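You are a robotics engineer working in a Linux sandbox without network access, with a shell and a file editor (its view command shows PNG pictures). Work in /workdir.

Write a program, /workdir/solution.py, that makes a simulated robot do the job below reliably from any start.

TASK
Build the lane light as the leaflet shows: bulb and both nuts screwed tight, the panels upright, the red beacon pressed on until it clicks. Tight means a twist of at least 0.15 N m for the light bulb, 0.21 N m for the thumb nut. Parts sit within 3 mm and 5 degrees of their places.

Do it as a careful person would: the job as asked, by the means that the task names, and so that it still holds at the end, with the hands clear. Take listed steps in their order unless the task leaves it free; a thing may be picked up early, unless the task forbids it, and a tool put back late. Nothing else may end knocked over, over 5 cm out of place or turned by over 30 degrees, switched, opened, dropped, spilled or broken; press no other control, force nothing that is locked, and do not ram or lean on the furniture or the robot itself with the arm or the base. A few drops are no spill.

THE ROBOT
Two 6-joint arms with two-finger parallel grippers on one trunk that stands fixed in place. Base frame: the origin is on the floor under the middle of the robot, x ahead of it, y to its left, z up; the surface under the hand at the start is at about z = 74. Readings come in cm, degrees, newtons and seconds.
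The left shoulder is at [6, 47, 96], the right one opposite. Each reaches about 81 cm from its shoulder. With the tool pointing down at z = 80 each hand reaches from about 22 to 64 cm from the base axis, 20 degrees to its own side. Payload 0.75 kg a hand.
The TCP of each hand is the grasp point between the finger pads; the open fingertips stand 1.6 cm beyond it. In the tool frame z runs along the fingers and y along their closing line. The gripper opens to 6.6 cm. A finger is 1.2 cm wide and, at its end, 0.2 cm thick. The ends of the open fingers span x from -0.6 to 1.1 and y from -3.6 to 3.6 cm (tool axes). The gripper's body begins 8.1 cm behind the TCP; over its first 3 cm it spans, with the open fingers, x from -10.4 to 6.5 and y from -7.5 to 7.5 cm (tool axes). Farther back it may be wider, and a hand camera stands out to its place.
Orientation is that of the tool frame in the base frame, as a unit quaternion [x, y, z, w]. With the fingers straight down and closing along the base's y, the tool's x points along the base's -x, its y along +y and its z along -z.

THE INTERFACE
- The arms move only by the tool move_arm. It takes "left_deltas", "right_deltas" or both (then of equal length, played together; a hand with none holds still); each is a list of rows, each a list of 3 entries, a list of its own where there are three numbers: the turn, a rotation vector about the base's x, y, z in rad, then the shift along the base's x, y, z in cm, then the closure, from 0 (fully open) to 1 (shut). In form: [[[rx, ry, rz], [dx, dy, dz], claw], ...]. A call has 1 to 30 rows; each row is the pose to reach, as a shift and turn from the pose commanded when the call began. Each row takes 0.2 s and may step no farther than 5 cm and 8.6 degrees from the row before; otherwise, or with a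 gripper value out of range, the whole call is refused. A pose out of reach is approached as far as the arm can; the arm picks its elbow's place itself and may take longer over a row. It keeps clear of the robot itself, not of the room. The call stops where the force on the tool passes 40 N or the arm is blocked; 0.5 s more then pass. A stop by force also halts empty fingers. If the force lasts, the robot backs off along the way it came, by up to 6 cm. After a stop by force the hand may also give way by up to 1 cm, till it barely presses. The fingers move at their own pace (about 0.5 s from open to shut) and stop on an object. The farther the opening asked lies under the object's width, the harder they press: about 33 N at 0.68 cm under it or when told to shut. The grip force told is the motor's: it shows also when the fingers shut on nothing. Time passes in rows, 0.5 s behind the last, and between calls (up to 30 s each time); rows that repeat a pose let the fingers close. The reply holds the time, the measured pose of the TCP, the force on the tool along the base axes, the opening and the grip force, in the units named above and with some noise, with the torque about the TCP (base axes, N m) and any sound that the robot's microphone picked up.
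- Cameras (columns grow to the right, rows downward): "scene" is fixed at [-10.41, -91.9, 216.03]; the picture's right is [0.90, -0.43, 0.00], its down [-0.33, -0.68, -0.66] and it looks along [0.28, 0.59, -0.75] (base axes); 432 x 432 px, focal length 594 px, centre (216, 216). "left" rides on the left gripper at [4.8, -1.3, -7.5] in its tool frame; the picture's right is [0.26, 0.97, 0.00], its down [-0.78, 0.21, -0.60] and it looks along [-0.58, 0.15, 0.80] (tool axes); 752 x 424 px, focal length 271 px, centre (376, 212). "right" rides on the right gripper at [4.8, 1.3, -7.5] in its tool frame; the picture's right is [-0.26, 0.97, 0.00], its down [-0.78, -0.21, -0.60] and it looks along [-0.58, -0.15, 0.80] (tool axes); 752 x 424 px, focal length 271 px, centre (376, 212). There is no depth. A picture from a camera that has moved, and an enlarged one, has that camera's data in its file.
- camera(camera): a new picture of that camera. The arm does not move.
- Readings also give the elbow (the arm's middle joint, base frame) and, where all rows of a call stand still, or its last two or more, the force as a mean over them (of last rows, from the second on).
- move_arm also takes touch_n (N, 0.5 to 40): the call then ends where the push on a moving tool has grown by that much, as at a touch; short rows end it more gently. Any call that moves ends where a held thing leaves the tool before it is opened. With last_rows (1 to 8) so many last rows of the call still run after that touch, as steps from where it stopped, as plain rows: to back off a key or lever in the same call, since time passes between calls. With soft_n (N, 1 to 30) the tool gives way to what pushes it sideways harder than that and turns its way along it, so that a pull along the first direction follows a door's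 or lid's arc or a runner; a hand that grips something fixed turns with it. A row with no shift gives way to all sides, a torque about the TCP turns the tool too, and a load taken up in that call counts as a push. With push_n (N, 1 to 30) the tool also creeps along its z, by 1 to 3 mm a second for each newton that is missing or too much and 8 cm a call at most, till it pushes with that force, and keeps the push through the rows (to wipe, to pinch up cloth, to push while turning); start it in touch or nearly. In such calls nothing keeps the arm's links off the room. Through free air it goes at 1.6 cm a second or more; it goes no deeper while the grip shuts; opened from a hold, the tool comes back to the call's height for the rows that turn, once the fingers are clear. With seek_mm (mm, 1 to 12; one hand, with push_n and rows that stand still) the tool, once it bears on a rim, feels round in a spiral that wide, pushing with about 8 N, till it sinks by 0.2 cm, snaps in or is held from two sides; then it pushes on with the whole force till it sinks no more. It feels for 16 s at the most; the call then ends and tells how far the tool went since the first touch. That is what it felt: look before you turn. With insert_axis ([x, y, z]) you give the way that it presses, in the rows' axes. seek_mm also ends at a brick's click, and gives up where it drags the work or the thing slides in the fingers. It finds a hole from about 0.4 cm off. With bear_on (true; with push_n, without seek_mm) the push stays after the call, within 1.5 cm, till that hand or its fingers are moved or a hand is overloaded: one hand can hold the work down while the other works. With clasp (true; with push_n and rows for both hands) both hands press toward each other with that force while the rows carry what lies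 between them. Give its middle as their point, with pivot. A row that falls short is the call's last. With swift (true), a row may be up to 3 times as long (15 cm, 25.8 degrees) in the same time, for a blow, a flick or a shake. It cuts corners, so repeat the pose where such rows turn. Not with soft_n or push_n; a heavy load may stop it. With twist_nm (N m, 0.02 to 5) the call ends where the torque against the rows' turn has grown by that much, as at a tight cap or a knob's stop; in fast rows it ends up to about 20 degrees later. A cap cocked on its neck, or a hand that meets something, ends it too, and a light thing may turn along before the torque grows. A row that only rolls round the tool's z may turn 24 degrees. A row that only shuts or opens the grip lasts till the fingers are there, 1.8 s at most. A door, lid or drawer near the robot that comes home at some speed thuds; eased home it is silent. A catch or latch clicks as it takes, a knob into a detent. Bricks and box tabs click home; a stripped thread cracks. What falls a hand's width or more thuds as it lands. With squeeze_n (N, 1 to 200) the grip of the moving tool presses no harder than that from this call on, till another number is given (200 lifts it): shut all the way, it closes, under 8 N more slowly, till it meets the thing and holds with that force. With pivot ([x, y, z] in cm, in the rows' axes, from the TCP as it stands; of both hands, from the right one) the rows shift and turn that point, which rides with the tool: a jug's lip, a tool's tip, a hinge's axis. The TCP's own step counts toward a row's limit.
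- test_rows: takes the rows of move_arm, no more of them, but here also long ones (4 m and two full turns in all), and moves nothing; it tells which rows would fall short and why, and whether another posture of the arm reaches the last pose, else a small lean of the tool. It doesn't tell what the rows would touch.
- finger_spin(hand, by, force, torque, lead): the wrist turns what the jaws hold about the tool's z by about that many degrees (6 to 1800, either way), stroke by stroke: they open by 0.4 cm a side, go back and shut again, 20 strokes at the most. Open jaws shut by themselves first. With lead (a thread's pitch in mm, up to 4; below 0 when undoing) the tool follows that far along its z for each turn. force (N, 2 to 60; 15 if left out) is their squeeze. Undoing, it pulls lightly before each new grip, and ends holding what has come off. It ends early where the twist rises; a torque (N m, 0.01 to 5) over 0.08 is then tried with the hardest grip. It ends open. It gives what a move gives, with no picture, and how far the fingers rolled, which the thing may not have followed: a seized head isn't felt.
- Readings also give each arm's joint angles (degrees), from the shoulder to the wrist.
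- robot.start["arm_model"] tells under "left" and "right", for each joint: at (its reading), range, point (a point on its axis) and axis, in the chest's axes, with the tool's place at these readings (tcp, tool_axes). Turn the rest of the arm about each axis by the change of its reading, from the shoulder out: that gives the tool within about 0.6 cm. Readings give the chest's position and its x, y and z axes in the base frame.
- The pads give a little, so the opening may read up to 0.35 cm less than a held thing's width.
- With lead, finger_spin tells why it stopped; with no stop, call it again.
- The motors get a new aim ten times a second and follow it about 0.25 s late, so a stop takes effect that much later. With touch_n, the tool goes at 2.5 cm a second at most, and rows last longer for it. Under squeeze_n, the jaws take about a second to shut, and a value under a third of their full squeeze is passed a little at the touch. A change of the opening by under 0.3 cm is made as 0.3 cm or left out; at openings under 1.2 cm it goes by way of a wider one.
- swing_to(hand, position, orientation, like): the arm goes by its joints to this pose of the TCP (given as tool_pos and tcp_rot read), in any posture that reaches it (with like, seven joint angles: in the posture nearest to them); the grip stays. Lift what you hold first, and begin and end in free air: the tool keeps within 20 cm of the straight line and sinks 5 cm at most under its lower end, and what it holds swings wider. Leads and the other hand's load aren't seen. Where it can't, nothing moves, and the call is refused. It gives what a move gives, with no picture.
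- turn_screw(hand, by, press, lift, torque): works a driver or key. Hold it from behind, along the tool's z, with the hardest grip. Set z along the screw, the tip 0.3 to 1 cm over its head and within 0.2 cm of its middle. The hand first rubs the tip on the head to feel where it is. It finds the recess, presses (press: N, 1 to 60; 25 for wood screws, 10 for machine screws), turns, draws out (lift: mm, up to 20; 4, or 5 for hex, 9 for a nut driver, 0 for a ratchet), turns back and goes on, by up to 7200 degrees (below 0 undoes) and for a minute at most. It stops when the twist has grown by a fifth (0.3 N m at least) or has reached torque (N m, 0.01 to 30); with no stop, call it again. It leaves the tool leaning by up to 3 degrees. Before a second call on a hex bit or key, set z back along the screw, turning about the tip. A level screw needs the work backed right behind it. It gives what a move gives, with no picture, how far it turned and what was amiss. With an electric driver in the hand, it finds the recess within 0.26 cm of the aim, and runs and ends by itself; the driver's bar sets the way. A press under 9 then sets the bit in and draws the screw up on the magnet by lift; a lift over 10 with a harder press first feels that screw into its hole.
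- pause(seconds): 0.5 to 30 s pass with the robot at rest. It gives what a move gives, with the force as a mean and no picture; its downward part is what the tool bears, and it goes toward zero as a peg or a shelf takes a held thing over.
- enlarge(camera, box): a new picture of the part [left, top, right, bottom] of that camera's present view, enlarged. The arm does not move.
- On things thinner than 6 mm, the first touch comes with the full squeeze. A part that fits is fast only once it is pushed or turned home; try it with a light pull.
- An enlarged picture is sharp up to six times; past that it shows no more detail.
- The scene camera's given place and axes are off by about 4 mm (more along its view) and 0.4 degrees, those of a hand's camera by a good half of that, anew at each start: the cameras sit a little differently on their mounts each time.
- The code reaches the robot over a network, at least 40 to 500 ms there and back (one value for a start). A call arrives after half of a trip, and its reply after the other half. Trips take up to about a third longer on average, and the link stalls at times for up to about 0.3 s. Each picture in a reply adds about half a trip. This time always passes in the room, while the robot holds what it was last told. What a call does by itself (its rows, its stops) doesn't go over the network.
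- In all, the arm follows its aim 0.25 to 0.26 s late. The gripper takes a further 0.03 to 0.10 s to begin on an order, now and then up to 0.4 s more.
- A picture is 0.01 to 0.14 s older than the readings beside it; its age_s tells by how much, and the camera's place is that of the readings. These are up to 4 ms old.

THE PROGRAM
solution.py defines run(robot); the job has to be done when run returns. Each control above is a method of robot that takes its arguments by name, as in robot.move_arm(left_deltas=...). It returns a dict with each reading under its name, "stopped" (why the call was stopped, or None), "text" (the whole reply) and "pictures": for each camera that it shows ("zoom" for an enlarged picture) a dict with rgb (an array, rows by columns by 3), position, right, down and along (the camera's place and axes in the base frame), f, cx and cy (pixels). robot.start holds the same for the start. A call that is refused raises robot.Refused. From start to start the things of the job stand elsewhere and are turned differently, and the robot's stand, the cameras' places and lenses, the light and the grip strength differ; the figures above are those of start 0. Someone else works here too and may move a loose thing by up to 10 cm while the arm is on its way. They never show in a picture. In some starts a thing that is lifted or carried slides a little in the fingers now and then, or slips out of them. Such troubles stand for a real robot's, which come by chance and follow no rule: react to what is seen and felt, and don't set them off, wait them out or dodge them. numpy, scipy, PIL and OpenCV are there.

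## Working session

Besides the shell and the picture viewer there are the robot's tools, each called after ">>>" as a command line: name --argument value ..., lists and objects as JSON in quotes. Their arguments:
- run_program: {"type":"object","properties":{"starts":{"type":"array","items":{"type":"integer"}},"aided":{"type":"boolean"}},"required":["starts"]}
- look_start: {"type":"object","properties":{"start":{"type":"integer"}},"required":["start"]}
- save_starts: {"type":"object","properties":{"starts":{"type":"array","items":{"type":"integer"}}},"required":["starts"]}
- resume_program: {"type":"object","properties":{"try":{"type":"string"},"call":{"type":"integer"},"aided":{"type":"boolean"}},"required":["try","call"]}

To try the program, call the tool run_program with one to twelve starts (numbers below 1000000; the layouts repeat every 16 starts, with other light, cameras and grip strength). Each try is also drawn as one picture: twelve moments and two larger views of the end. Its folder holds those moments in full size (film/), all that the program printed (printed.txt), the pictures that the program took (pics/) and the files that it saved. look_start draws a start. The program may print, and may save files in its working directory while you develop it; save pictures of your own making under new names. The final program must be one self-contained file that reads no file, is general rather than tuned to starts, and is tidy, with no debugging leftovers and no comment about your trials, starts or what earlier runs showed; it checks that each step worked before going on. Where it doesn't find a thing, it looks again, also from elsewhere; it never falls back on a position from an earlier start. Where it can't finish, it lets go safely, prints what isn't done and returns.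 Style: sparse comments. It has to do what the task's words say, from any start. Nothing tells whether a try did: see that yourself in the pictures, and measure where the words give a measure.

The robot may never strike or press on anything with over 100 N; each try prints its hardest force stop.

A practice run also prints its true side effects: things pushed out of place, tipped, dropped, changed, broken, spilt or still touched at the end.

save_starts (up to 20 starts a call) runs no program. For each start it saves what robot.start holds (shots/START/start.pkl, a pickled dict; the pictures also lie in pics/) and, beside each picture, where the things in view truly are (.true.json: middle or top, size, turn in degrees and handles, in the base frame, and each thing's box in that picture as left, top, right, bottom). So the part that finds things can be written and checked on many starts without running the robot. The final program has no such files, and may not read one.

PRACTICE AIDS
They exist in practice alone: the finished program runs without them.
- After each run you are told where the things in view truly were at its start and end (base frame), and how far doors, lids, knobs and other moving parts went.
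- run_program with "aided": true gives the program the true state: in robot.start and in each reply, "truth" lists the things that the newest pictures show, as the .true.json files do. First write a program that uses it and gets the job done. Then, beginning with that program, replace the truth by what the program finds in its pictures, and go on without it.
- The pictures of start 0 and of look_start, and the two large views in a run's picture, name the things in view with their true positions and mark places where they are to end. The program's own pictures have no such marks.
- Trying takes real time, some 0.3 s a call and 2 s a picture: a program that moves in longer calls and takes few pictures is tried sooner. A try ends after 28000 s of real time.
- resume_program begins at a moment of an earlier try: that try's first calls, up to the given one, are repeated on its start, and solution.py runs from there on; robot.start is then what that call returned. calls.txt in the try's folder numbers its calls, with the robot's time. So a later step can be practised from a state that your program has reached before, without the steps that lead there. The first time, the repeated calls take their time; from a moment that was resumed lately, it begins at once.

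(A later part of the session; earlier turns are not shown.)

View /tmp/sc1.png

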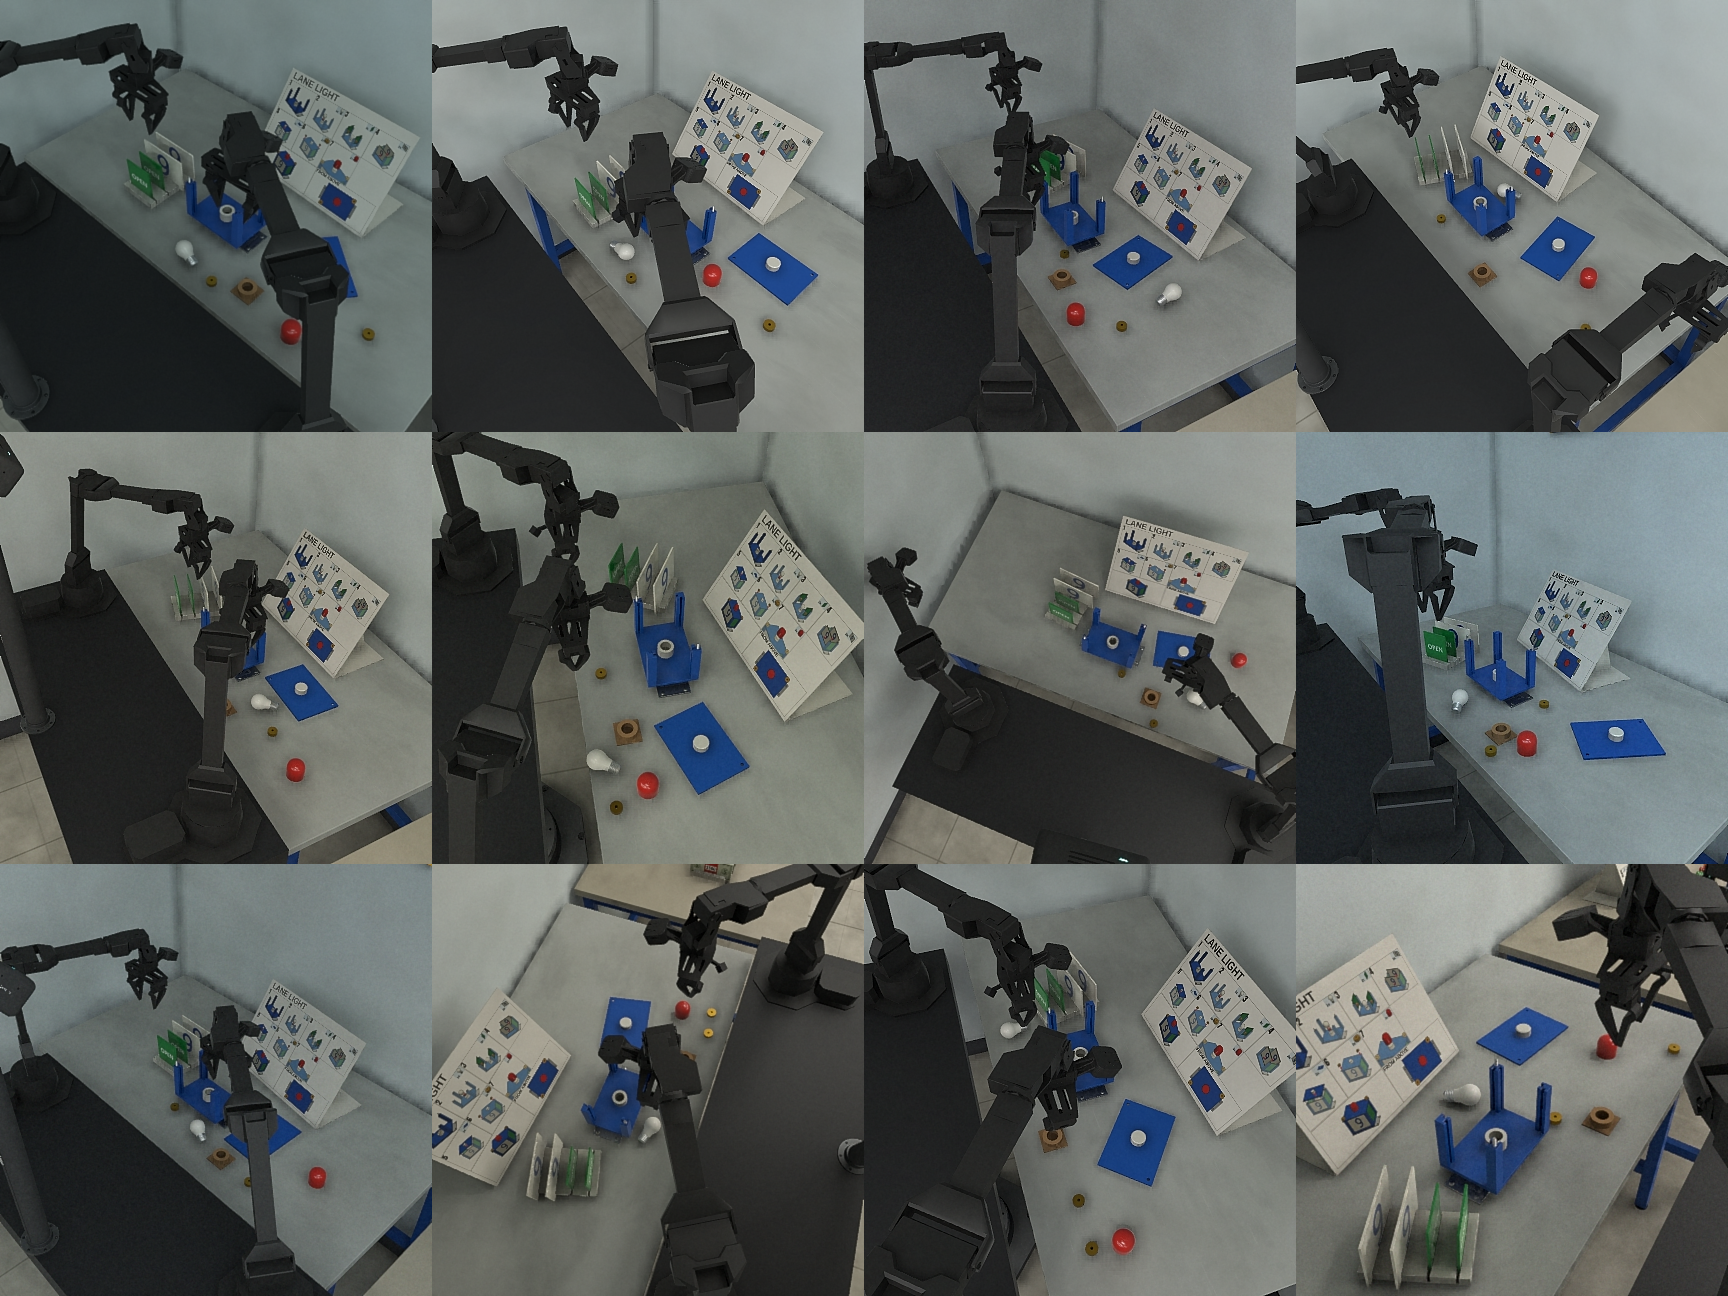

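>>> look_start --start 3

```text
time: 0.0
left_tool_pos: [33.79, 9.96, 102.1]
left_tcp_rot: [0.002, 1.0, 0.007, -0.006]
left_ft_force: [-0.6, 0.5, -0.3]
left_wrist_torque: [-0.03, -0.03, 0.02]
left_finger_gap: 6.6
left_grip_force: 0.0
left_joint angles: [53.1, 21.8, 0.0, 67.3, 0.1, 91.9, 52.8]
left_elbow: [16.0, 33.7, 121.59]
right_tool_pos: [36.72, -19.8, 102.27]
right_tcp_rot: [-0.003, 1.0, -0.004, -0.005]
right_ft_force: [0.3, -0.4, 0.3]
right_wrist_torque: [0.02, -0.02, 0.0]
right_finger_gap: 6.6
right_grip_force: 0.1
right_joint angles: [41.5, 10.6, 0.0, 83.6, 0.1, 86.6, 41.1]
right_elbow: [14.51, -39.5, 124.4]
chest position: [-0.0, 0.0, 96.01]
chest axes: [[1.0, 0.0004, 0.0], [-0.0004, 1.0, 0.0], [0.0, 0.0, 1.0]]
pictures: runs/002_start3/pics/000_scene.png, runs/002_start3/pics/000_right.png, runs/002_start3/pics/000_left.png
```

```bash
cd /workdir; cat > solution.py <<'E'
import numpy as np
def run(robot):
    print(robot.start.keys())
    print(robot.start.get('truth'))
    for box in ([30,0,140,100],[130,0,250,90],[40,70,150,160],[140,50,260,140],[175,160,285,255],[45,155,145,255],[270,80,370,160],[180,240,260,310],[290,230,350,280]):
        r=robot.enlarge(camera='scene',box=box)
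        p=r['pictures']['zoom']
        print(p['rgb'].shape,{k:v for k,v in p.items() if k!='rgb'})
    print(r['text'])
    r=robot.camera(camera='left'); print(r['text'])
    r=robot.enlarge(camera='left',box=[200,0,500,200]); print(r['text'],r['pictures']['zoom']['rgb'].shape)
    r=robot.move_arm(left_deltas=[[[0,0,0],[0,0,2],0]]); print(r['text'],r['pictures'].keys(),r.keys())
    r=robot.test_rows(left_deltas=[[[0,0,0],[40,0,2],0]]); print(r)
E
```

```text
(no output)
```

>>> run_program --starts '[3]' --aided true

```text
start 3: the program ran to its end; ended at 2 s after 13 calls; force stops 0; side effects: none; picture: runs/003_start3/film.png
truly, at the start (base frame, cm): side panel middle [46.9, 25.7, 79.9], turned -113.0 degrees; number panel middle [55.2, 22.2, 79.9], turned -113.0 degrees; side panel middle [51.1, 23.9, 79.9], turned -113.0 degrees; number panel middle [59.4, 20.4, 79.9], turned -113.0 degrees; lamp roof middle [65.7, -32.9, 75.2], turned 90.0 degrees; light bulb middle [31.5, 1.1, 75.9], turned -161.0 degrees; thumb nut middle [35.0, -12.4, 74.7], turned 23.0 degrees; thumb nut middle [51.7, -39.4, 74.7], turned 82.0 degrees; red beacon middle [35.7, -34.9, 76.4], turned 12.0 degrees; bulb holder middle [33.0, -25.0, 75.0], turned -90.0 degrees; panel rack middle [53.4, 23.0, 75.0], turned -113.0 degrees
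truly, at the end (base frame, cm): side panel middle [46.9, 25.7, 79.9], turned -113.0 degrees; number panel middle [55.2, 22.2, 79.9], turned -113.0 degrees; side panel middle [51.1, 23.9, 79.9], turned -113.0 degrees; number panel middle [59.4, 20.4, 79.9], turned -113.0 degrees; lamp roof middle [65.7, -32.9, 75.2], turned 90.0 degrees; light bulb middle [31.5, 1.1, 75.9], turned -161.0 degrees; thumb nut middle [35.0, -12.4, 74.7], turned 23.0 degrees; thumb nut middle [51.7, -39.4, 74.7], turned 82.0 degrees; red beacon middle [35.7, -34.9, 76.4], turned 12.0 degrees; bulb holder middle [33.0, -25.0, 75.0], turned -90.0 degrees; panel rack middle [53.4, 23.0, 75.0], turned -113.0 degrees
3.6, 0.1, 86.6, 41.1]
right_elbow: [14.51, -39.5, 124.4]
left joints allow a turn about the tool's z of: [220.0, -120.0]
chest position: [-0.0, 0.0, 96.01]
chest axes: [[1.0, 0.0, 0.0], [0.0, 1.0, 0.0], [0.0, 0.0, 1.0]] dict_keys([]) dict_keys(['stopped', 'text', 'time', 'left_tool_pos', 'left_tcp_rot', 'left_ft_force', 'left_wrist_torque', 'left_finger_gap', 'left_grip_force', 'left_joint angles', 'left_elbow', 'right_tool_pos', 'right_tcp_rot', 'right_ft_force', 'right_wrist_torque', 'right_finger_gap', 'right_grip_force', 'right_joint angles', 'right_elbow', "left joints allow a turn about the tool's z of", 'chest position', 'chest axes', 'truth', 'pictures'])
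{'stopped': None, 'text': 'left hand would fall short: row 1 (row 1: the arm is stretched; short by 29.8 cm and 0.0 degrees; no clear posture reaches the last pose from here)', 'left hand would fall short': 'row 1 (row 1: the arm is stretched; short by 29.8 cm and 0.0 degrees; no clear posture reaches the last pose from here)', 'truth': [{'name': 'side panel', 'centre': [46.9, 25.7, 79.9], 'size': [9.3, 0.4, 10.9], 'yaw': -113.0, 'tilt': 3, 'foot_top_z': [74.5, 85.4]}, {'name': 'number panel', 'centre': [55.2, 22.2, 79.9], 'size': [15.3, 0.4, 10.9], 'yaw': -113.0, 'tilt': 3, 'foot_top_z': [74.5, 85.4]}, {'name': 'side panel', 'centre': [51.1, 23.9, 79.9], 'size': [9.3, 0.4, 10.9], 'yaw': -113.0, 'tilt': 3, 'foot_top_z': [74.5, 85.4]}, {'name': 'number panel', 'centre': [59.4, 20.4, 79.9], 'size': [15.3, 0.4, 10.9], 'yaw': -113.0, 'tilt': 3, 'foot_top_z': [74.5, 85.4]}, {'name': 'lamp roof', 'centre': [65.7, -32.9, 75.2], 'size': [19.4, 13.4, 2.4], 'yaw': 90.0, 'tilt': 0, 'foot_top_z': [74.0, 76.4]}, {'name': 'light bulb', 'centre': [31.5, 1.1, 75.9], 'size': [4.5, 4.5, 7.8], 'yaw': -161.0, 'tilt': 79, 'foot_top_z': [72.3, 79.5]}, {'name': 'thumb nut', 'centre': [35.0, -12.4, 74.7], 'size': [2.8, 2.7, 1.5], 'yaw': 23.0, 'tilt': 0, 'foot_top_z': [74.0, 75.5]}, {'name': 'thumb nut', 'centre': [51.7, -39.4, 74.7], 'size': [2.8, 2.7, 1.5], 'yaw': 82.0, 'tilt': 0, 'foot_top_z': [74.0, 75.5]}, {'name': 'red beacon', 'centre': [35.7, -34.9, 76.4], 'size': [4.8, 4.8, 4.9], 'yaw': 12.0, 'tilt': 0, 'foot_top_z': [74.0, 78.9]}, {'name': 'bulb holder', 'centre': [33.0, -25.0, 75.0], 'size': [6.0, 6.0, 2.0], 'yaw': -90.0, 'tilt': 0, 'foot_top_z': [74.0, 76.0]}, {'name': 'panel rack', 'centre': [53.4, 23.0, 75.0], 'size': [12.0, 17.5, 2.0], 'yaw': -113.0, 'tilt': 0, 'foot_top_z': [74.0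, 76.0]}], 'pictures': {}}
```

```bash
cd /workdir; ls -R runs/003_start3 | head -60; cat runs/003_start3/calls.txt; grep -v "^\[{" runs/003_start3/printed.txt | cut -c1-400 | head -80
```

```text
runs/003_start3:
calls.txt
film
film.png
pics
printed.txt
solution.py

runs/003_start3/film:
00_0s.png
01_0s.png
02_0s.png
03_0s.png
04_0s.png
05_0s.png
06_2s.png
07_2s.png
08_2s.png
09_2s.png
10_2s.png
11_2s.png

runs/003_start3/pics:
000_left.json
000_left.png
000_right.json
000_right.png
000_scene.json
000_scene.png
001_zoom.json
001_zoom.png
002_zoom.json
002_zoom.png
003_zoom.json
003_zoom.png
004_zoom.json
004_zoom.png
005_zoom.json
005_zoom.png
006_zoom.json
006_zoom.png
007_zoom.json
007_zoom.png
008_zoom.json
008_zoom.png
009_zoom.json
009_zoom.png
010_left.json
010_left.png
011_zoom.json
011_zoom.png
1 0.1 s enlarge
2 0.1 s enlarge
3 0.2 s enlarge
4 0.3 s enlarge
5 0.3 s enlarge
6 0.4 s enlarge
7 0.5 s enlarge
8 0.6 s enlarge
9 0.6 s enlarge
10 0.7 s camera
11 0.8 s enlarge
12 1.8 s move_arm
13 1.8 s test_rows
dict_keys(['stopped', 'text', 'time', 'left_tool_pos', 'left_tcp_rot', 'left_ft_force', 'left_wrist_torque', 'left_finger_gap', 'left_grip_force', 'left_joint angles', 'left_elbow', 'right_tool_pos', 'right_tcp_rot', 'right_ft_force', 'right_wrist_torque', 'right_finger_gap', 'right_grip_force', 'right_joint angles', 'right_elbow', 'chest position', 'chest axes', 'truth', 'pictures', 'arm_model'])
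(432, 432, 3) {'position': array([ 24.02,   0.91, 190.57]), 'right': array([-0.1862, -0.9825,  0.    ]), 'down': array([-0.9633,  0.1826, -0.1969]), 'along': array([ 0.1934, -0.0367, -0.9804]), 'f': 2000.1, 'cx': 730.5, 'cy': 848.3, 'age_s': 0.039}
(432, 432, 3) {'position': array([ 24.02,   0.91, 190.57]), 'right': array([-0.1862, -0.9825,  0.    ]), 'down': array([-0.9633,  0.1826, -0.1969]), 'along': array([ 0.1934, -0.0367, -0.9804]), 'f': 1833.4, 'cx': 309.6, 'cy': 777.6, 'age_s': 0.043}
(432, 432, 3) {'position': array([ 24.02,   0.91, 190.57]), 'right': array([-0.1862, -0.9825,  0.    ]), 'down': array([-0.9633,  0.1826, -0.1969]), 'along': array([ 0.1934, -0.0367, -0.9804]), 'f': 2000.1, 'cx': 691.2, 'cy': 612.7, 'age_s': 0.047}
(432, 432, 3) {'position': array([ 24.02,   0.91, 190.57]), 'right': array([-0.1862, -0.9825,  0.    ]), 'down': array([-0.9633,  0.1826, -0.1969]), 'along': array([ 0.1934, -0.0367, -0.9804]), 'f': 1833.4, 'cx': 273.6, 'cy': 651.6, 'age_s': 0.05}
(432, 432, 3) {'position': array([ 24.02,   0.91, 190.57]), 'right': array([-0.1862, -0.9825,  0.    ]), 'down': array([-0.9633,  0.1826, -0.1969]), 'along': array([ 0.1934, -0.0367, -0.9804]), 'f': 2000.1, 'cx': 161.0, 'cy': 249.4, 'age_s': 0.031}
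(432, 432, 3) {'position': array([ 24.02,   0.91, 190.57]), 'right': array([-0.1862, -0.9825,  0.    ]), 'down': array([-0.9633,  0.1826, -0.1969]), 'along': array([ 0.1934, -0.0367, -0.9804]), 'f': 2200.1, 'cx': 738.7, 'cy': 263.5, 'age_s': 0.034}
(432, 432, 3) {'position': array([ 24.02,   0.91, 190.57]), 'right': array([-0.1862, -0.9825,  0.    ]), 'down': array([-0.9633,  0.1826, -0.1969]), 'along': array([ 0.1934, -0.0367, -0.9804]), 'f': 2200.1, 'cx': -233.3, 'cy': 630.7, 'age_s': 0.028}
(432, 432, 3) {'position': array([ 24.02,   0.91, 190.57]), 'right': array([-0.1862, -0.9825,  0.    ]), 'down': array([-0.9633,  0.1826, -0.1969]), 'along': array([ 0.1934, -0.0367, -0.9804]), 'f': 2750.1, 'cx': 194.4, 'cy': -102.6, 'age_s': 0.041}
(432, 432, 3) {'position': array([ 24.02,   0.91, 190.57]), 'right': array([-0.1862, -0.9825,  0.    ]), 'down': array([-0.9633,  0.1826, -0.1969]), 'along': array([ 0.1934, -0.0367, -0.9804]), 'f': 3666.8, 'cx': -532.8, 'cy': -64.8, 'age_s': 0.045}
7.20 times; it has an f, cx and cy of its own
taken
2.12 times; it has an f, cx and cy of its own (424, 752, 3)
time: 1.8
left_tool_pos: [33.77, 10.0, 103.85]
left_tcp_rot: [0.002, 1.0, 0.007, -0.006]
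left_ft_force: [-3.2, 2.8, -2.3]
left_wrist_torque: [-0.08, -0.07, 0.01]
left_finger_gap: 6.6
left_grip_force: 0.1
left_joint angles: [53.1, 21.9, 0.0, 64.0, 0.1, 95.2, 52.8]
left_elbow: [16.0, 33.7, 121.59]
right_tool_pos: [36.69, -19.79, 102.27]
right_tcp_rot: [-0.003, 1.0, -0.003, -0.005]
right_ft_force: [-0.2, -0.1, -1.1]
right_wrist_torque: [-0.06, -0.02, -0.01]
right_finger_gap: 6.6
right_grip_force: 0.0
right_joint angles: [41.5, 10.6, 0.0, 83.6, 0.1, 86.6, 41.1]
right_elbow: [14.51, -39.5, 124.4]
left joints allow a turn about the tool's z of: [220.0, -120.0]
chest position: [-0.0, 0.0, 96.01]
chest axes: [[1.0, 0.0, 0.0], [0.0, 1.0, 0.0], [0.0, 0.0, 1.0]] dict_keys([]) dict_keys(['stopped', 'text', 'time', 'left_tool_pos', 'left_tcp_rot', 'left_ft_force', 'left_wrist_torque', 'left_finger_gap', 'left_grip_force', 'left_joint angles', 'left_elbow', 'right_tool_pos', 'right_tcp_rot', 'right_ft_force', 'right_wrist_torque', 'right_finger_gap', 'right_grip_force', 'right_joint angles', 'ri
{'stopped': None, 'text': 'left hand would fall short: row 1 (row 1: the arm is stretched; short by 29.8 cm and 0.0 degrees; no clear posture reaches the last pose from here)', 'left hand would fall short': 'row 1 (row 1: the arm is stretched; short by 29.8 cm and 0.0 degrees; no clear posture reaches the last pose from here)', 'truth': [{'name': 'side panel', 'centre': [46.9, 25.7, 79.9], 'size':
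```

```bash
cd /workdir; mkdir -p tools; cat > tools/mont.py <<'E'
import sys
from PIL import Image, ImageDraw
# mont.py out cols scale files...
out,cols,sc=sys.argv[1],int(sys.argv[2]),float(sys.argv[3])
ims=[Image.open(f).convert('RGB') for f in sys.argv[4:]]
ims=[i.resize((int(i.width*sc),int(i.height*sc)),Image.LANCZOS) for i in ims]
w=max(i.width for i in ims);h=max(i.height for i in ims)
rows=(len(ims)+cols-1)//cols
M=Image.new('RGB',(w*cols,h*rows))
for k,(i,f) in enumerate(zip(ims,sys.argv[4:])):
    ImageDraw.Draw(i).text((3,3),f.split('/')[-1],fill=(255,255,0))
    M.paste(i,((k%cols)*w,(k//cols)*h))
M.save(out)
E
python3 tools/mont.py /tmp/m.png 3 1.3 runs/003_start3/pics/00[1-9]_zoom.png
```

```text
(no output)
```

View /tmp/m.png

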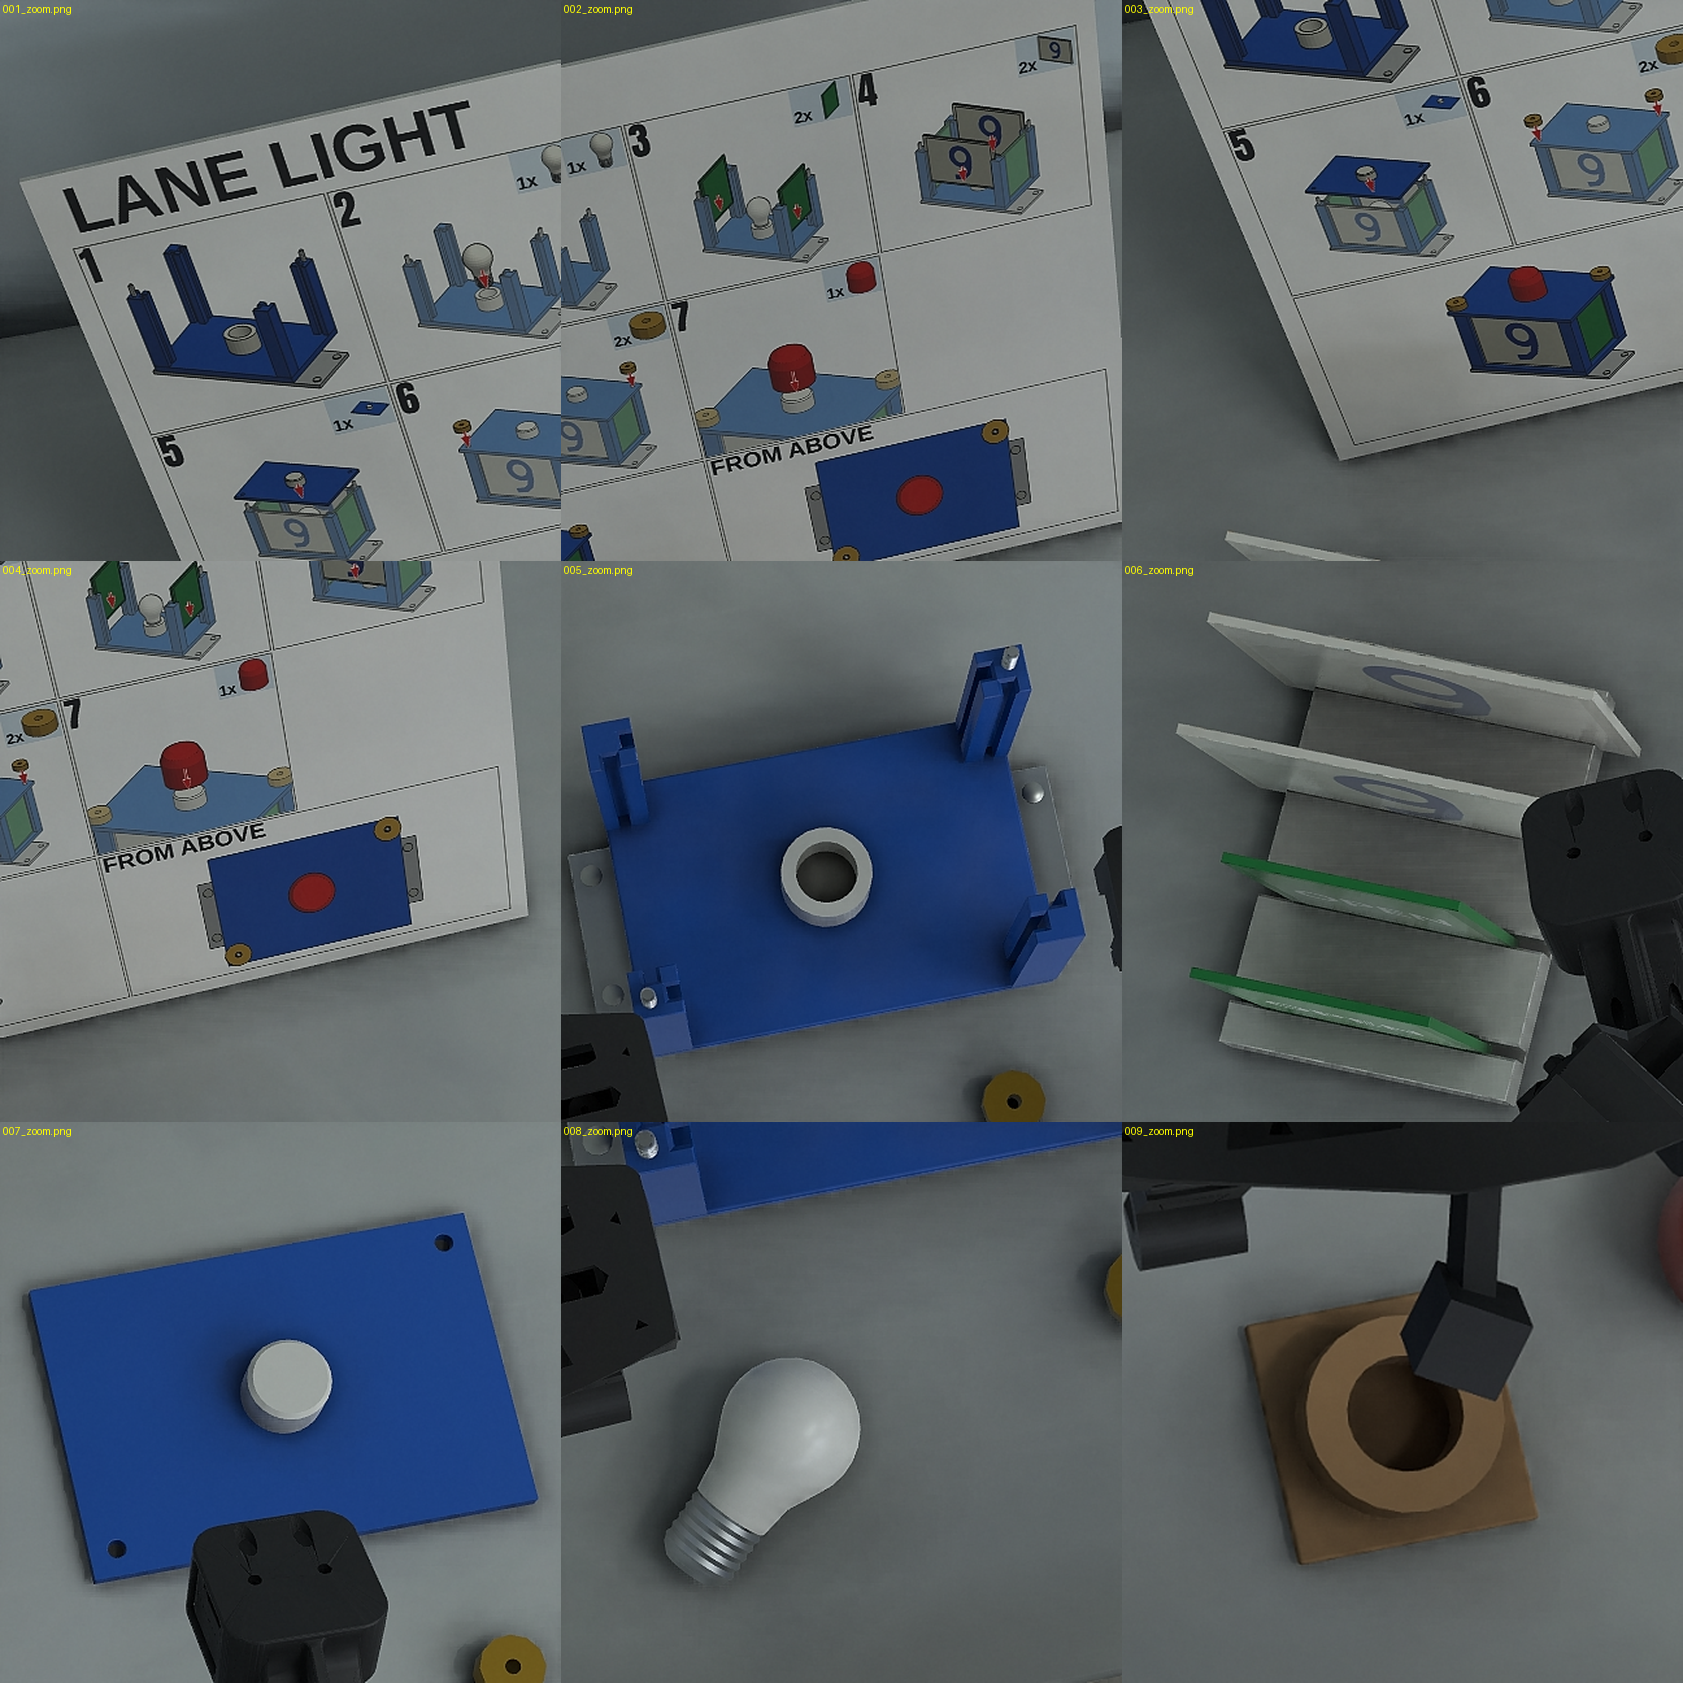

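```bash
cd /workdir; cat > tools/base0.py <<'E'
import numpy as np, pickle, time
from scipy.spatial.transform import Rotation as Rot
def rv(v): return Rot.from_rotvec(v).as_matrix()
def logR(R): return Rot.from_matrix(R).as_rotvec()
def Rz(d): return rv([0,0,np.radians(d)])
DOWN=np.diag([-1.,1,-1])
class Bot:
    def __init__(s,robot):
        s.r=robot; s.last=robot.start; s.claw={'left':0,'right':0}; s.log=[]
    def pose(s,h):
        return np.array(s.last[h+'_tool_pos'],float),Rot.from_quat(s.last[h+'_tcp_rot']).as_matrix()
    def call(s,name,**k):
        r=getattr(s.r,name)(**k)
        if 'left_tool_pos' in r: s.last=r
        return r
    def rel(s,h,dp,dr=(0,0,0),step=3.,ast=7.,hold=0,**k):
        dp=np.array(dp,float);dr=np.array(dr,float)
        n=int(max(1,np.ceil(np.linalg.norm(dp)/step),np.ceil(np.degrees(np.linalg.norm(dr))/ast)))
        parts=int(np.ceil(n/(30-hold))); n=int(np.ceil(n/parts))
        for _ in range(parts):
            rows=[[list(dr/parts*i/n),list(dp/parts*i/n),s.claw[h]] for i in list(range(1,n+1))+[n]*hold]
            r=s.call('move_arm',**{h+'_deltas':rows},**k)
            if r['stopped']: print('STOP',r['stopped']);break
        return r
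    def go(s,h,p,R,it=1,**k):
        for _ in range(it):
            p0,R0=s.pose(h)
            r=s.rel(h,np.array(p)-p0,logR(R@R0.T),**k)
        return r
    def snap(s,cam,box=None,tag=''):
        r=s.call('camera',camera=cam) if box is None else s.call('enlarge',camera=cam,box=[float(b) for b in box])
        p=r['pictures'][cam if box is None else 'zoom']
        s.log.append(dict(tag=tag,cam=cam,box=box,pic=p,read={k:v for k,v in s.last.items() if k not in('pictures',)},truth=r.get('truth')))
        return p
    def save(s,name='log.pkl'):
        pickle.dump(s.log,open(name,'wb'))
E
cat tools/base0.py > solution.py; cat >> solution.py <<'E'
def run(robot):
    b=Bot(robot)
    b.go('left',[24,68,105],Rz(45)@DOWN)
    b.go('right',[24,-68,105],Rz(-45)@DOWN)
    b.snap('scene')
    b.save()
E
```

```text
(no output)
```

>>> run_program --starts '[0,1,2,3,4,5,6,7,8,9,10,11]'

```text
start 0: the program ran to its end; ended at 9 s after 3 calls; force stops 0; side effects: none; picture: runs/004_start0/film.png
truly, at the start (base frame, cm): side panel middle [34.2, 38.7, 79.9], turned -53.0 degrees; number panel middle [41.4, 44.1, 79.9], turned -53.0 degrees; side panel middle [37.8, 41.4, 79.9], turned -53.0 degrees; number panel middle [45.0, 46.8, 79.9], turned -53.0 degrees; lamp roof middle [56.2, -8.2, 75.2], turned 134.0 degrees; light bulb middle [58.8, 18.1, 75.9], turned -13.0 degrees; thumb nut middle [39.4, -7.3, 74.7], turned 132.0 degrees; thumb nut middle [32.7, 27.3, 74.7], turned 72.0 degrees; red beacon middle [47.1, -25.9, 76.4], turned 114.0 degrees; bulb holder middle [33.0, 0.0, 75.0], turned -90.0 degrees; panel rack middle [39.8, 42.9, 75.0], turned -53.0 degrees
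truly, at the end (base frame, cm): side panel middle [34.2, 38.7, 79.9], turned -53.0 degrees; number panel middle [41.4, 44.1, 79.9], turned -53.0 degrees; side panel middle [37.8, 41.4, 79.9], turned -53.0 degrees; number panel middle [45.0, 46.8, 79.9], turned -53.0 degrees; lamp roof middle [56.2, -8.2, 75.2], turned 134.0 degrees; light bulb middle [58.8, 18.1, 75.9], turned -13.0 degrees; thumb nut middle [39.4, -7.3, 74.7], turned 132.0 degrees; thumb nut middle [32.7, 27.3, 74.7], turned 72.0 degrees; red beacon middle [47.1, -25.9, 76.4], turned 114.0 degrees; five dollar bundle middle [47.5, -76.1, 77.8], turned 0.0 degrees; twenty dollar bundle middle [47.5, -79.9, 77.8], turned 0.0 degrees; one dollar bundle middle [47.5, -83.7, 77.8], turned 0.0 degrees; ten dollar bundle middle [47.5, -87.5, 77.8], turned 0.0 degrees; panel rack middle [39.8, 42.9, 75.0], turned -53.0 degrees; bill divider middle [47.5, -91.3, 76.7], turned 0.0 degrees

start 1: the program ran to its end; ended at 7 s after 3 calls; force stops 0; side effects: none; picture: runs/004_start1/film.png
truly, at the start (base frame, cm): side panel middle [51.3, 37.1, 79.9], turned -75.0 degrees; number panel middle [60.0, 39.5, 79.9], turned -75.0 degrees; side panel middle [55.6, 38.3, 79.9], turned -75.0 degrees; number panel middle [64.3, 40.7, 79.9], turned -75.0 degrees; lamp roof middle [65.1, -14.9, 75.2], turned -35.0 degrees; light bulb middle [61.9, 20.7, 75.9], turned -65.0 degrees; thumb nut middle [34.3, 12.4, 74.7], turned 171.0 degrees; thumb nut middle [41.1, 3.8, 74.7], turned -94.0 degrees; red beacon middle [46.7, -16.5, 76.4], turned -39.0 degrees; bulb holder middle [38.0, -5.0, 75.0], turned -90.0 degrees
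truly, at the end (base frame, cm): side panel middle [51.3, 37.1, 79.9], turned -75.0 degrees; number panel middle [60.0, 39.5, 79.9], turned -75.0 degrees; side panel middle [55.6, 38.3, 79.9], turned -75.0 degrees; number panel middle [64.3, 40.7, 79.9], turned -75.0 degrees; lamp roof middle [65.1, -14.9, 75.2], turned -35.0 degrees; light bulb middle [61.9, 20.7, 75.9], turned -65.0 degrees; thumb nut middle [34.3, 12.4, 74.7], turned 171.0 degrees; thumb nut middle [41.1, 3.8, 74.7], turned -94.0 degrees; red beacon middle [46.7, -16.5, 76.4], turned -39.0 degrees; five dollar bundle middle [52.5, -81.1, 77.8], turned 0.0 degrees; twenty dollar bundle middle [52.5, -84.9, 77.8], turned 0.0 degrees

start 2: the program ran to its end; ended at 8 s after 3 calls; force stops 0; side effects: none; picture: runs/004_start2/film.png
truly, at the start (base frame, cm): side panel middle [53.4, 29.4, 79.9], turned -55.0 degrees; number panel middle [60.8, 34.6, 79.9], turned -55.0 degrees; side panel middle [57.1, 32.0, 79.9], turned -55.0 degrees; number panel middle [64.5, 37.1, 79.9], turned -55.0 degrees; lamp roof middle [53.9, -19.7, 75.2], turned 178.0 degrees; light bulb middle [30.2, -3.7, 75.9], turned -150.0 degrees; thumb nut middle [38.4, 1.1, 74.7], turned -171.0 degrees; thumb nut middle [32.5, -20.1, 74.7], turned -26.0 degrees; red beacon middle [50.6, -36.3, 76.4], turned -171.0 degrees; bulb holder middle [38.0, -10.0, 75.0], turned -90.0 degrees
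truly, at the end (base frame, cm): side panel middle [53.4, 29.4, 79.9], turned -55.0 degrees; number panel middle [60.8, 34.6, 79.9], turned -55.0 degrees; side panel middle [57.1, 32.0, 79.9], turned -55.0 degrees; number panel middle [64.5, 37.1, 79.9], turned -55.0 degrees; lamp roof middle [53.9, -19.7, 75.2], turned 178.0 degrees; light bulb middle [30.2, -3.7, 75.9], turned -150.0 degrees; thumb nut middle [38.4, 1.1, 74.7], turned -171.0 degrees; thumb nut middle [32.5, -20.1, 74.7], turned -26.0 degrees; red beacon middle [50.6, -36.3, 76.4], turned -171.0 degrees; five dollar bundle middle [52.5, -86.1, 77.8], turned 0.0 degrees

start 3: the program ran to its end; ended at 8 s after 3 calls; force stops 1, the hardest at 40 N; side effects: none; picture: runs/004_start3/film.png
truly, at the start (base frame, cm): side panel middle [46.9, 25.7, 79.9], turned -113.0 degrees; number panel middle [55.2, 22.2, 79.9], turned -113.0 degrees; side panel middle [51.1, 23.9, 79.9], turned -113.0 degrees; number panel middle [59.4, 20.4, 79.9], turned -113.0 degrees; lamp roof middle [65.7, -32.9, 75.2], turned 90.0 degrees; light bulb middle [31.5, 1.1, 75.9], turned -161.0 degrees; thumb nut middle [35.0, -12.4, 74.7], turned 23.0 degrees; thumb nut middle [51.7, -39.4, 74.7], turned 82.0 degrees; red beacon middle [35.7, -34.9, 76.4], turned 12.0 degrees; bulb holder middle [33.0, -25.0, 75.0], turned -90.0 degrees; panel rack middle [53.4, 23.0, 75.0], turned -113.0 degrees
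truly, at the end (base frame, cm): side panel middle [46.9, 25.7, 79.9], turned -113.0 degrees; number panel middle [55.2, 22.2, 79.9], turned -113.0 degrees; side panel middle [51.1, 23.9, 79.9], turned -113.0 degrees; number panel middle [59.4, 20.4, 79.9], turned -113.0 degrees; lamp roof middle [65.7, -32.9, 75.2], turned 90.0 degrees; light bulb middle [31.5, 1.1, 75.9], turned -161.0 degrees; thumb nut middle [35.0, -12.4, 74.7], turned 23.0 degrees; thumb nut middle [51.7, -39.4, 74.7], turned 82.0 degrees; red beacon middle [35.7, -34.9, 76.4], turned 12.0 degrees
STOP stopped in row 18 (left hand): the force on the tool passed its limit at 40 N (the readings are from after the stop); the commanded pose is now the measured one

start 4: the program ran to its end; ended at 9 s after 3 calls; force stops 0; side effects: none; picture: runs/004_start4/film.png
truly, at the start (base frame, cm): side panel middle [37.2, 34.1, 79.9], turned -90.0 degrees; number panel middle [46.2, 34.1, 79.9], turned -90.0 degrees; side panel middle [41.7, 34.1, 79.9], turned -90.0 degrees; number panel middle [50.7, 34.0, 79.9], turned -90.0 degrees; lamp roof middle [51.6, -18.8, 75.2], turned -130.0 degrees; light bulb middle [30.1, 8.1, 75.9], turned -173.0 degrees; thumb nut middle [28.6, -2.0, 74.7], turned -127.0 degrees; thumb nut middle [42.8, -38.4, 74.7], turned -152.0 degrees; red beacon middle [30.6, -25.4, 76.4], turned -10.0 degrees; bulb holder middle [33.0, -10.0, 75.0], turned -90.0 degrees; panel rack middle [44.2, 34.1, 75.0], turned -90.0 degrees
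truly, at the end (base frame, cm): side panel middle [37.2, 34.1, 79.9], turned -90.0 degrees; number panel middle [46.2, 34.1, 79.9], turned -90.0 degrees; side panel middle [41.7, 34.1, 79.9], turned -90.0 degrees; number panel middle [50.7, 34.0, 79.9], turned -90.0 degrees; lamp roof middle [51.6, -18.8, 75.2], turned -130.0 degrees; light bulb middle [30.1, 8.1, 75.9], turned -173.0 degrees; thumb nut middle [28.6, -2.0, 74.7], turned -127.0 degrees; five dollar bundle middle [47.5, -86.1, 77.8], turned 0.0 degrees; twenty dollar bundle middle [47.5, -89.9, 77.8], turned 0.0 degrees; one dollar bundle middle [47.5, -93.7, 77.8], turned 0.0 degrees

start 5: the program ran to its end; ended at 9 s after 3 calls; force stops 0; side effects: none; picture: runs/004_start5/film.png
truly, at the start (base frame, cm): side panel middle [36.8, 36.5, 79.9], turned -93.0 degrees; number panel middle [45.8, 36.1, 79.9], turned -93.0 degrees; side panel middle [41.3, 36.3, 79.9], turned -93.0 degrees; number panel middle [50.3, 35.9, 79.9], turned -93.0 degrees; lamp roof middle [64.9, -10.4, 75.2], turned -87.0 degrees; light bulb middle [36.1, 17.9, 75.9], turned 25.0 degrees; thumb nut middle [33.0, 9.3, 74.7], turned -164.0 degrees; thumb nut middle [50.6, -21.4, 74.7], turned -153.0 degrees; red beacon middle [49.5, -3.3, 76.4], turned 88.0 degrees; bulb holder middle [38.0, -5.0, 75.0], turned -90.0 degrees; panel rack middle [43.8, 36.2, 75.0], turned -93.0 degrees
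truly, at the end (base frame, cm): side panel middle [36.8, 36.5, 79.9], turned -93.0 degrees; number panel middle [45.8, 36.1, 79.9], turned -93.0 degrees; side panel middle [41.3, 36.3, 79.9], turned -93.0 degrees; number panel middle [50.3, 35.9, 79.9], turned -93.0 degrees; lamp roof middle [64.9, -10.4, 75.2], turned -87.0 degrees; light bulb middle [36.1, 17.9, 75.9], turned 25.0 degrees; thumb nut middle [33.0, 9.3, 74.7], turned -164.0 degrees; thumb nut middle [50.6, -21.4, 74.7], turned -153.0 degrees; red beacon middle [49.5, -3.3, 76.4], turned 88.0 degrees; five dollar bundle middle [52.5, -81.1, 77.8], turned 0.0 degrees; twenty dollar bundle middle [52.5, -84.9, 77.8], turned 0.0 degrees

start 6: the program ran to its end; ended at 8 s after 3 calls; force stops 0; side effects: none; picture: runs/004_start6/film.png
truly, at the start (base frame, cm): side panel middle [52.6, 39.4, 79.9], turned -73.0 degrees; number panel middle [61.2, 42.1, 79.9], turned -73.0 degrees; side panel middle [56.9, 40.8, 79.9], turned -73.0 degrees; number panel middle [65.5, 43.4, 79.9], turned -73.0 degrees; lamp roof middle [59.5, -7.7, 75.2], turned -164.0 degrees; light bulb middle [59.5, -25.1, 75.9], turned -92.0 degrees; thumb nut middle [43.2, 3.5, 74.7], turned 87.0 degrees; thumb nut middle [43.3, -27.8, 74.7], turned -108.0 degrees; red beacon middle [34.6, -19.5, 76.4], turned 109.0 degrees; bulb holder middle [38.0, -5.0, 75.0], turned -90.0 degrees; panel rack middle [59.3, 41.5, 75.0], turned -73.0 degrees
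truly, at the end (base frame, cm): side panel middle [52.6, 39.4, 79.9], turned -73.0 degrees; number panel middle [61.2, 42.1, 79.9], turned -73.0 degrees; side panel middle [56.9, 40.8, 79.9], turned -73.0 degrees; number panel middle [65.5, 43.4, 79.9], turned -73.0 degrees; lamp roof middle [59.5, -7.7, 75.2], turned -164.0 degrees; light bulb middle [59.5, -25.1, 75.9], turned -92.0 degrees; thumb nut middle [43.2, 3.5, 74.7], turned 87.0 degrees; red beacon middle [34.6, -19.5, 76.4], turned 109.0 degrees; five dollar bundle middle [52.5, -81.1, 77.8], turned 0.0 degrees; twenty dollar bundle middle [52.5, -84.9, 77.8], turned 0.0 degrees

start 7: the program ran to its end; ended at 5 s after 3 calls; force stops 0; side effects: none; picture: runs/004_start7/film.png
truly, at the start (base frame, cm): side panel middle [36.1, 50.4, 79.9], turned -113.0 degrees; number panel middle [44.4, 46.9, 79.9], turned -113.0 degrees; side panel middle [40.3, 48.7, 79.9], turned -113.0 degrees; number panel middle [48.6, 45.2, 79.9], turned -113.0 degrees; lamp roof middle [51.2, -0.7, 75.2], turned 16.0 degrees; light bulb middle [52.3, 24.3, 75.9], turned -123.0 degrees; thumb nut middle [29.7, 28.8, 74.7], turned 26.0 degrees; thumb nut middle [38.9, -25.5, 74.7], turned 83.0 degrees; red beacon middle [50.0, -14.6, 76.4], turned -86.0 degrees; panel rack middle [42.6, 47.7, 75.0], turned -113.0 degrees; five dollar bundle middle [42.5, -71.1, 77.8], turned 0.0 degrees; twenty dollar bundle middle [42.5, -74.9, 77.8], turned 0.0 degrees; one dollar bundle middle [42.5, -78.7, 77.8], turned 0.0 degrees; ten dollar bundle middle [42.5, -82.5, 77.8], turned 0.0 degrees
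truly, at the end (base frame, cm): side panel middle [36.1, 50.4, 79.9], turned -113.0 degrees; number panel middle [44.4, 46.9, 79.9], turned -113.0 degrees; side panel middle [40.3, 48.7, 79.9], turned -113.0 degrees; number panel middle [48.6, 45.2, 79.9], turned -113.0 degrees; lamp roof middle [51.2, -0.7, 75.2], turned 16.0 degrees; light bulb middle [52.3, 24.3, 75.9], turned -123.0 degrees; thumb nut middle [29.7, 28.8, 74.7], turned 26.0 degrees; thumb nut middle [38.9, -25.5, 74.7], turned 83.0 degrees; red beacon middle [50.0, -14.6, 76.4], turned -86.0 degrees; five dollar bundle middle [42.5, -71.1, 77.8], turned 0.0 degrees; twenty dollar bundle middle [42.5, -74.9, 77.8], turned 0.0 degrees; one dollar bundle middle [42.5, -78.7, 77.8], turned 0.0 degrees; ten dollar bundle middle [42.5, -82.5, 77.8], turned 0.0 degrees; bill divider middle [42.5, -86.3, 76.7], turned 0.0 degrees; panel rack middle [42.6, 47.7, 75.0], turned -113.0 degrees; bill divider middle [42.5, -90.1, 76.7], turned 0.0 degrees

start 8: the program ran to its end; ended at 9 s after 3 calls; force stops 0; side effects: none; picture: runs/004_start8/film.png
truly, at the start (base frame, cm): side panel middle [35.8, 38.6, 79.9], turned -105.0 degrees; number panel middle [44.5, 36.2, 79.9], turned -105.0 degrees; side panel middle [40.1, 37.4, 79.9], turned -105.0 degrees; number panel middle [48.8, 35.0, 79.9], turned -105.0 degrees; lamp roof middle [51.5, -14.2, 75.2], turned 88.0 degrees; light bulb middle [38.8, -14.9, 75.9], turned -104.0 degrees; thumb nut middle [35.8, -24.3, 74.7], turned -47.0 degrees; thumb nut middle [32.3, 0.6, 74.7], turned -73.0 degrees; red beacon middle [34.0, -38.6, 76.4], turned -52.0 degrees; bulb holder middle [28.0, -10.0, 75.0], turned -90.0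 degrees; panel rack middle [42.5, 36.7, 75.0], turned -105.0 degrees
truly, at the end (base frame, cm): side panel middle [35.8, 38.6, 79.9], turned -105.0 degrees; number panel middle [44.5, 36.2, 79.9], turned -105.0 degrees; side panel middle [40.1, 37.4, 79.9], turned -105.0 degrees; number panel middle [48.8, 35.0, 79.9], turned -105.0 degrees; lamp roof middle [51.5, -14.2, 75.2], turned 88.0 degrees; light bulb middle [38.8, -14.9, 75.9], turned -104.0 degrees; thumb nut middle [35.8, -24.3, 74.7], turned -47.0 degrees; thumb nut middle [32.3, 0.6, 74.7], turned -73.0 degrees; red beacon middle [34.0, -38.6, 76.4], turned -52.0 degrees; five dollar bundle middle [42.5, -86.1, 77.8], turned 0.0 degrees; twenty dollar bundle middle [42.5, -89.9, 77.8], turned 0.0 degrees; one dollar bundle middle [42.5, -93.7, 77.8], turned 0.0 degrees; ten dollar bundle middle [42.5, -97.5, 77.8], turned 0.0 degrees

start 9: the program ran to its end; ended at 10 s after 3 calls; force stops 0; side effects: none; picture: runs/004_start9/film.png
truly, at the start (base frame, cm): side panel middle [43.6, 42.3, 79.9], turned -121.0 degrees; number panel middle [51.3, 37.7, 79.9], turned -121.0 degrees; side panel middle [47.5, 40.0, 79.9], turned -121.0 degrees; number panel middle [55.2, 35.3, 79.9], turned -121.0 degrees; lamp roof middle [53.7, -11.8, 75.2], turned -72.0 degrees; light bulb middle [31.4, -12.5, 75.9], turned -95.0 degrees; thumb nut middle [32.5, -22.8, 74.7], turned -52.0 degrees; thumb nut middle [34.4, 12.1, 74.7], turned -28.0 degrees; red beacon middle [40.0, -19.5, 76.4], turned 97.0 degrees; bulb holder middle [38.0, -5.0, 75.0], turned -90.0 degrees; panel rack middle [49.6, 38.7, 75.0], turned -121.0 degrees
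truly, at the end (base frame, cm): side panel middle [43.6, 42.3, 79.9], turned -121.0 degrees; number panel middle [51.3, 37.7, 79.9], turned -121.0 degrees; side panel middle [47.5, 40.0, 79.9], turned -121.0 degrees; number panel middle [55.2, 35.3, 79.9], turned -121.0 degrees; lamp roof middle [53.7, -11.8, 75.2], turned -72.0 degrees; light bulb middle [31.4, -12.5, 75.9], turned -95.0 degrees; thumb nut middle [32.5, -22.8, 74.7], turned -52.0 degrees; thumb nut middle [34.4, 12.1, 74.7], turned -28.0 degrees; red beacon middle [40.0, -19.5, 76.4], turned 97.0 degrees; five dollar bundle middle [52.5, -81.1, 77.8], turned 0.0 degrees; twenty dollar bundle middle [52.5, -84.9, 77.8], turned 0.0 degrees

start 10: the program ran to its end; ended at 7 s after 3 calls; force stops 0; side effects: none; picture: runs/004_start10/film.png
truly, at the start (base frame, cm): side panel middle [48.8, 34.4, 79.9], turned -97.0 degrees; number panel middle [57.7, 33.4, 79.9], turned -97.0 degrees; side panel middle [53.2, 33.9, 79.9], turned -97.0 degrees; number panel middle [62.2, 32.8, 79.9], turned -97.0 degrees; lamp roof middle [52.7, -10.3, 75.2], turned -80.0 degrees; light bulb middle [37.8, -19.7, 75.9], turned -178.0 degrees; thumb nut middle [37.4, 7.2, 74.7], turned 4.0 degrees; thumb nut middle [24.9, -8.6, 74.7], turned -74.0 degrees; red beacon middle [56.7, -29.4, 76.4], turned -31.0 degrees; bulb holder middle [33.0, -5.0, 75.0], turned -90.0 degrees
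truly, at the end (base frame, cm): side panel middle [48.8, 34.4, 79.9], turned -97.0 degrees; number panel middle [57.7, 33.4, 79.9], turned -97.0 degrees; side panel middle [53.2, 33.9, 79.9], turned -97.0 degrees; number panel middle [62.2, 32.8, 79.9], turned -97.0 degrees; lamp roof middle [52.7, -10.3, 75.2], turned -80.0 degrees; light bulb middle [37.8, -19.7, 75.9], turned -178.0 degrees; thumb nut middle [37.4, 7.2, 74.7], turned 4.0 degrees; thumb nut middle [24.9, -8.6, 74.7], turned -74.0 degrees; red beacon middle [56.7, -29.4, 76.4], turned -31.0 degrees; five dollar bundle middle [47.5, -81.1, 77.8], turned 0.0 degrees; twenty dollar bundle middle [47.5, -84.9, 77.8], turned 0.0 degrees; one dollar bundle middle [47.5, -88.7, 77.8], turned 0.0 degrees; ten dollar bundle middle [47.5, -92.5, 77.8], turned 0.0 degrees

start 11: the program ran to its end; ended at 9 s after 3 calls; force stops 1, the hardest at 46 N; side effects: none; picture: runs/004_start11/film.png
truly, at the start (base frame, cm): side panel middle [42.7, 23.8, 79.9], turned -69.0 degrees; number panel middle [51.1, 27.0, 79.9], turned -69.0 degrees; side panel middle [46.9, 25.4, 79.9], turned -69.0 degrees; number panel middle [55.3, 28.6, 79.9], turned -69.0 degrees; lamp roof middle [59.5, -38.0, 75.2], turned -32.0 degrees; light bulb middle [35.7, -3.1, 75.9], turned 156.0 degrees; thumb nut middle [54.7, -17.2, 74.7], turned -29.0 degrees; thumb nut middle [32.0, -24.2, 74.7], turned 84.0 degrees; red beacon middle [39.7, -28.0, 76.4], turned 179.0 degrees; bulb holder middle [38.0, -20.0, 75.0], turned -90.0 degrees; panel rack middle [49.2, 26.3, 75.0], turned -69.0 degrees
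truly, at the end (base frame, cm): side panel middle [42.7, 23.8, 79.9], turned -69.0 degrees; number panel middle [51.1, 27.0, 79.9], turned -69.0 degrees; side panel middle [46.9, 25.4, 79.9], turned -69.0 degrees; number panel middle [55.3, 28.6, 79.9], turned -69.0 degrees; lamp roof middle [59.5, -38.0, 75.2], turned -32.0 degrees; light bulb middle [35.7, -3.1, 75.9], turned 156.0 degrees; thumb nut middle [54.7, -17.2, 74.7], turned -29.0 degrees; thumb nut middle [32.0, -24.2, 74.7], turned 84.0 degrees; red beacon middle [39.7, -28.0, 76.4], turned 179.0 degrees
STOP stopped in row 21 (left hand): the force on the tool passed its limit at 46 N (the readings are from after the stop); the commanded pose is now the measured one
```

```bash
cd /workdir; ls runs; ls runs/*_start0
```

```text
002_start3
003_start3
004_start0
004_start1
004_start10
004_start11
004_start2
004_start3
004_start4
004_start5
004_start6
004_start7
004_start8
004_start9
calls.txt
film
film.png
log.pkl
pics
printed.txt
solution.py
```

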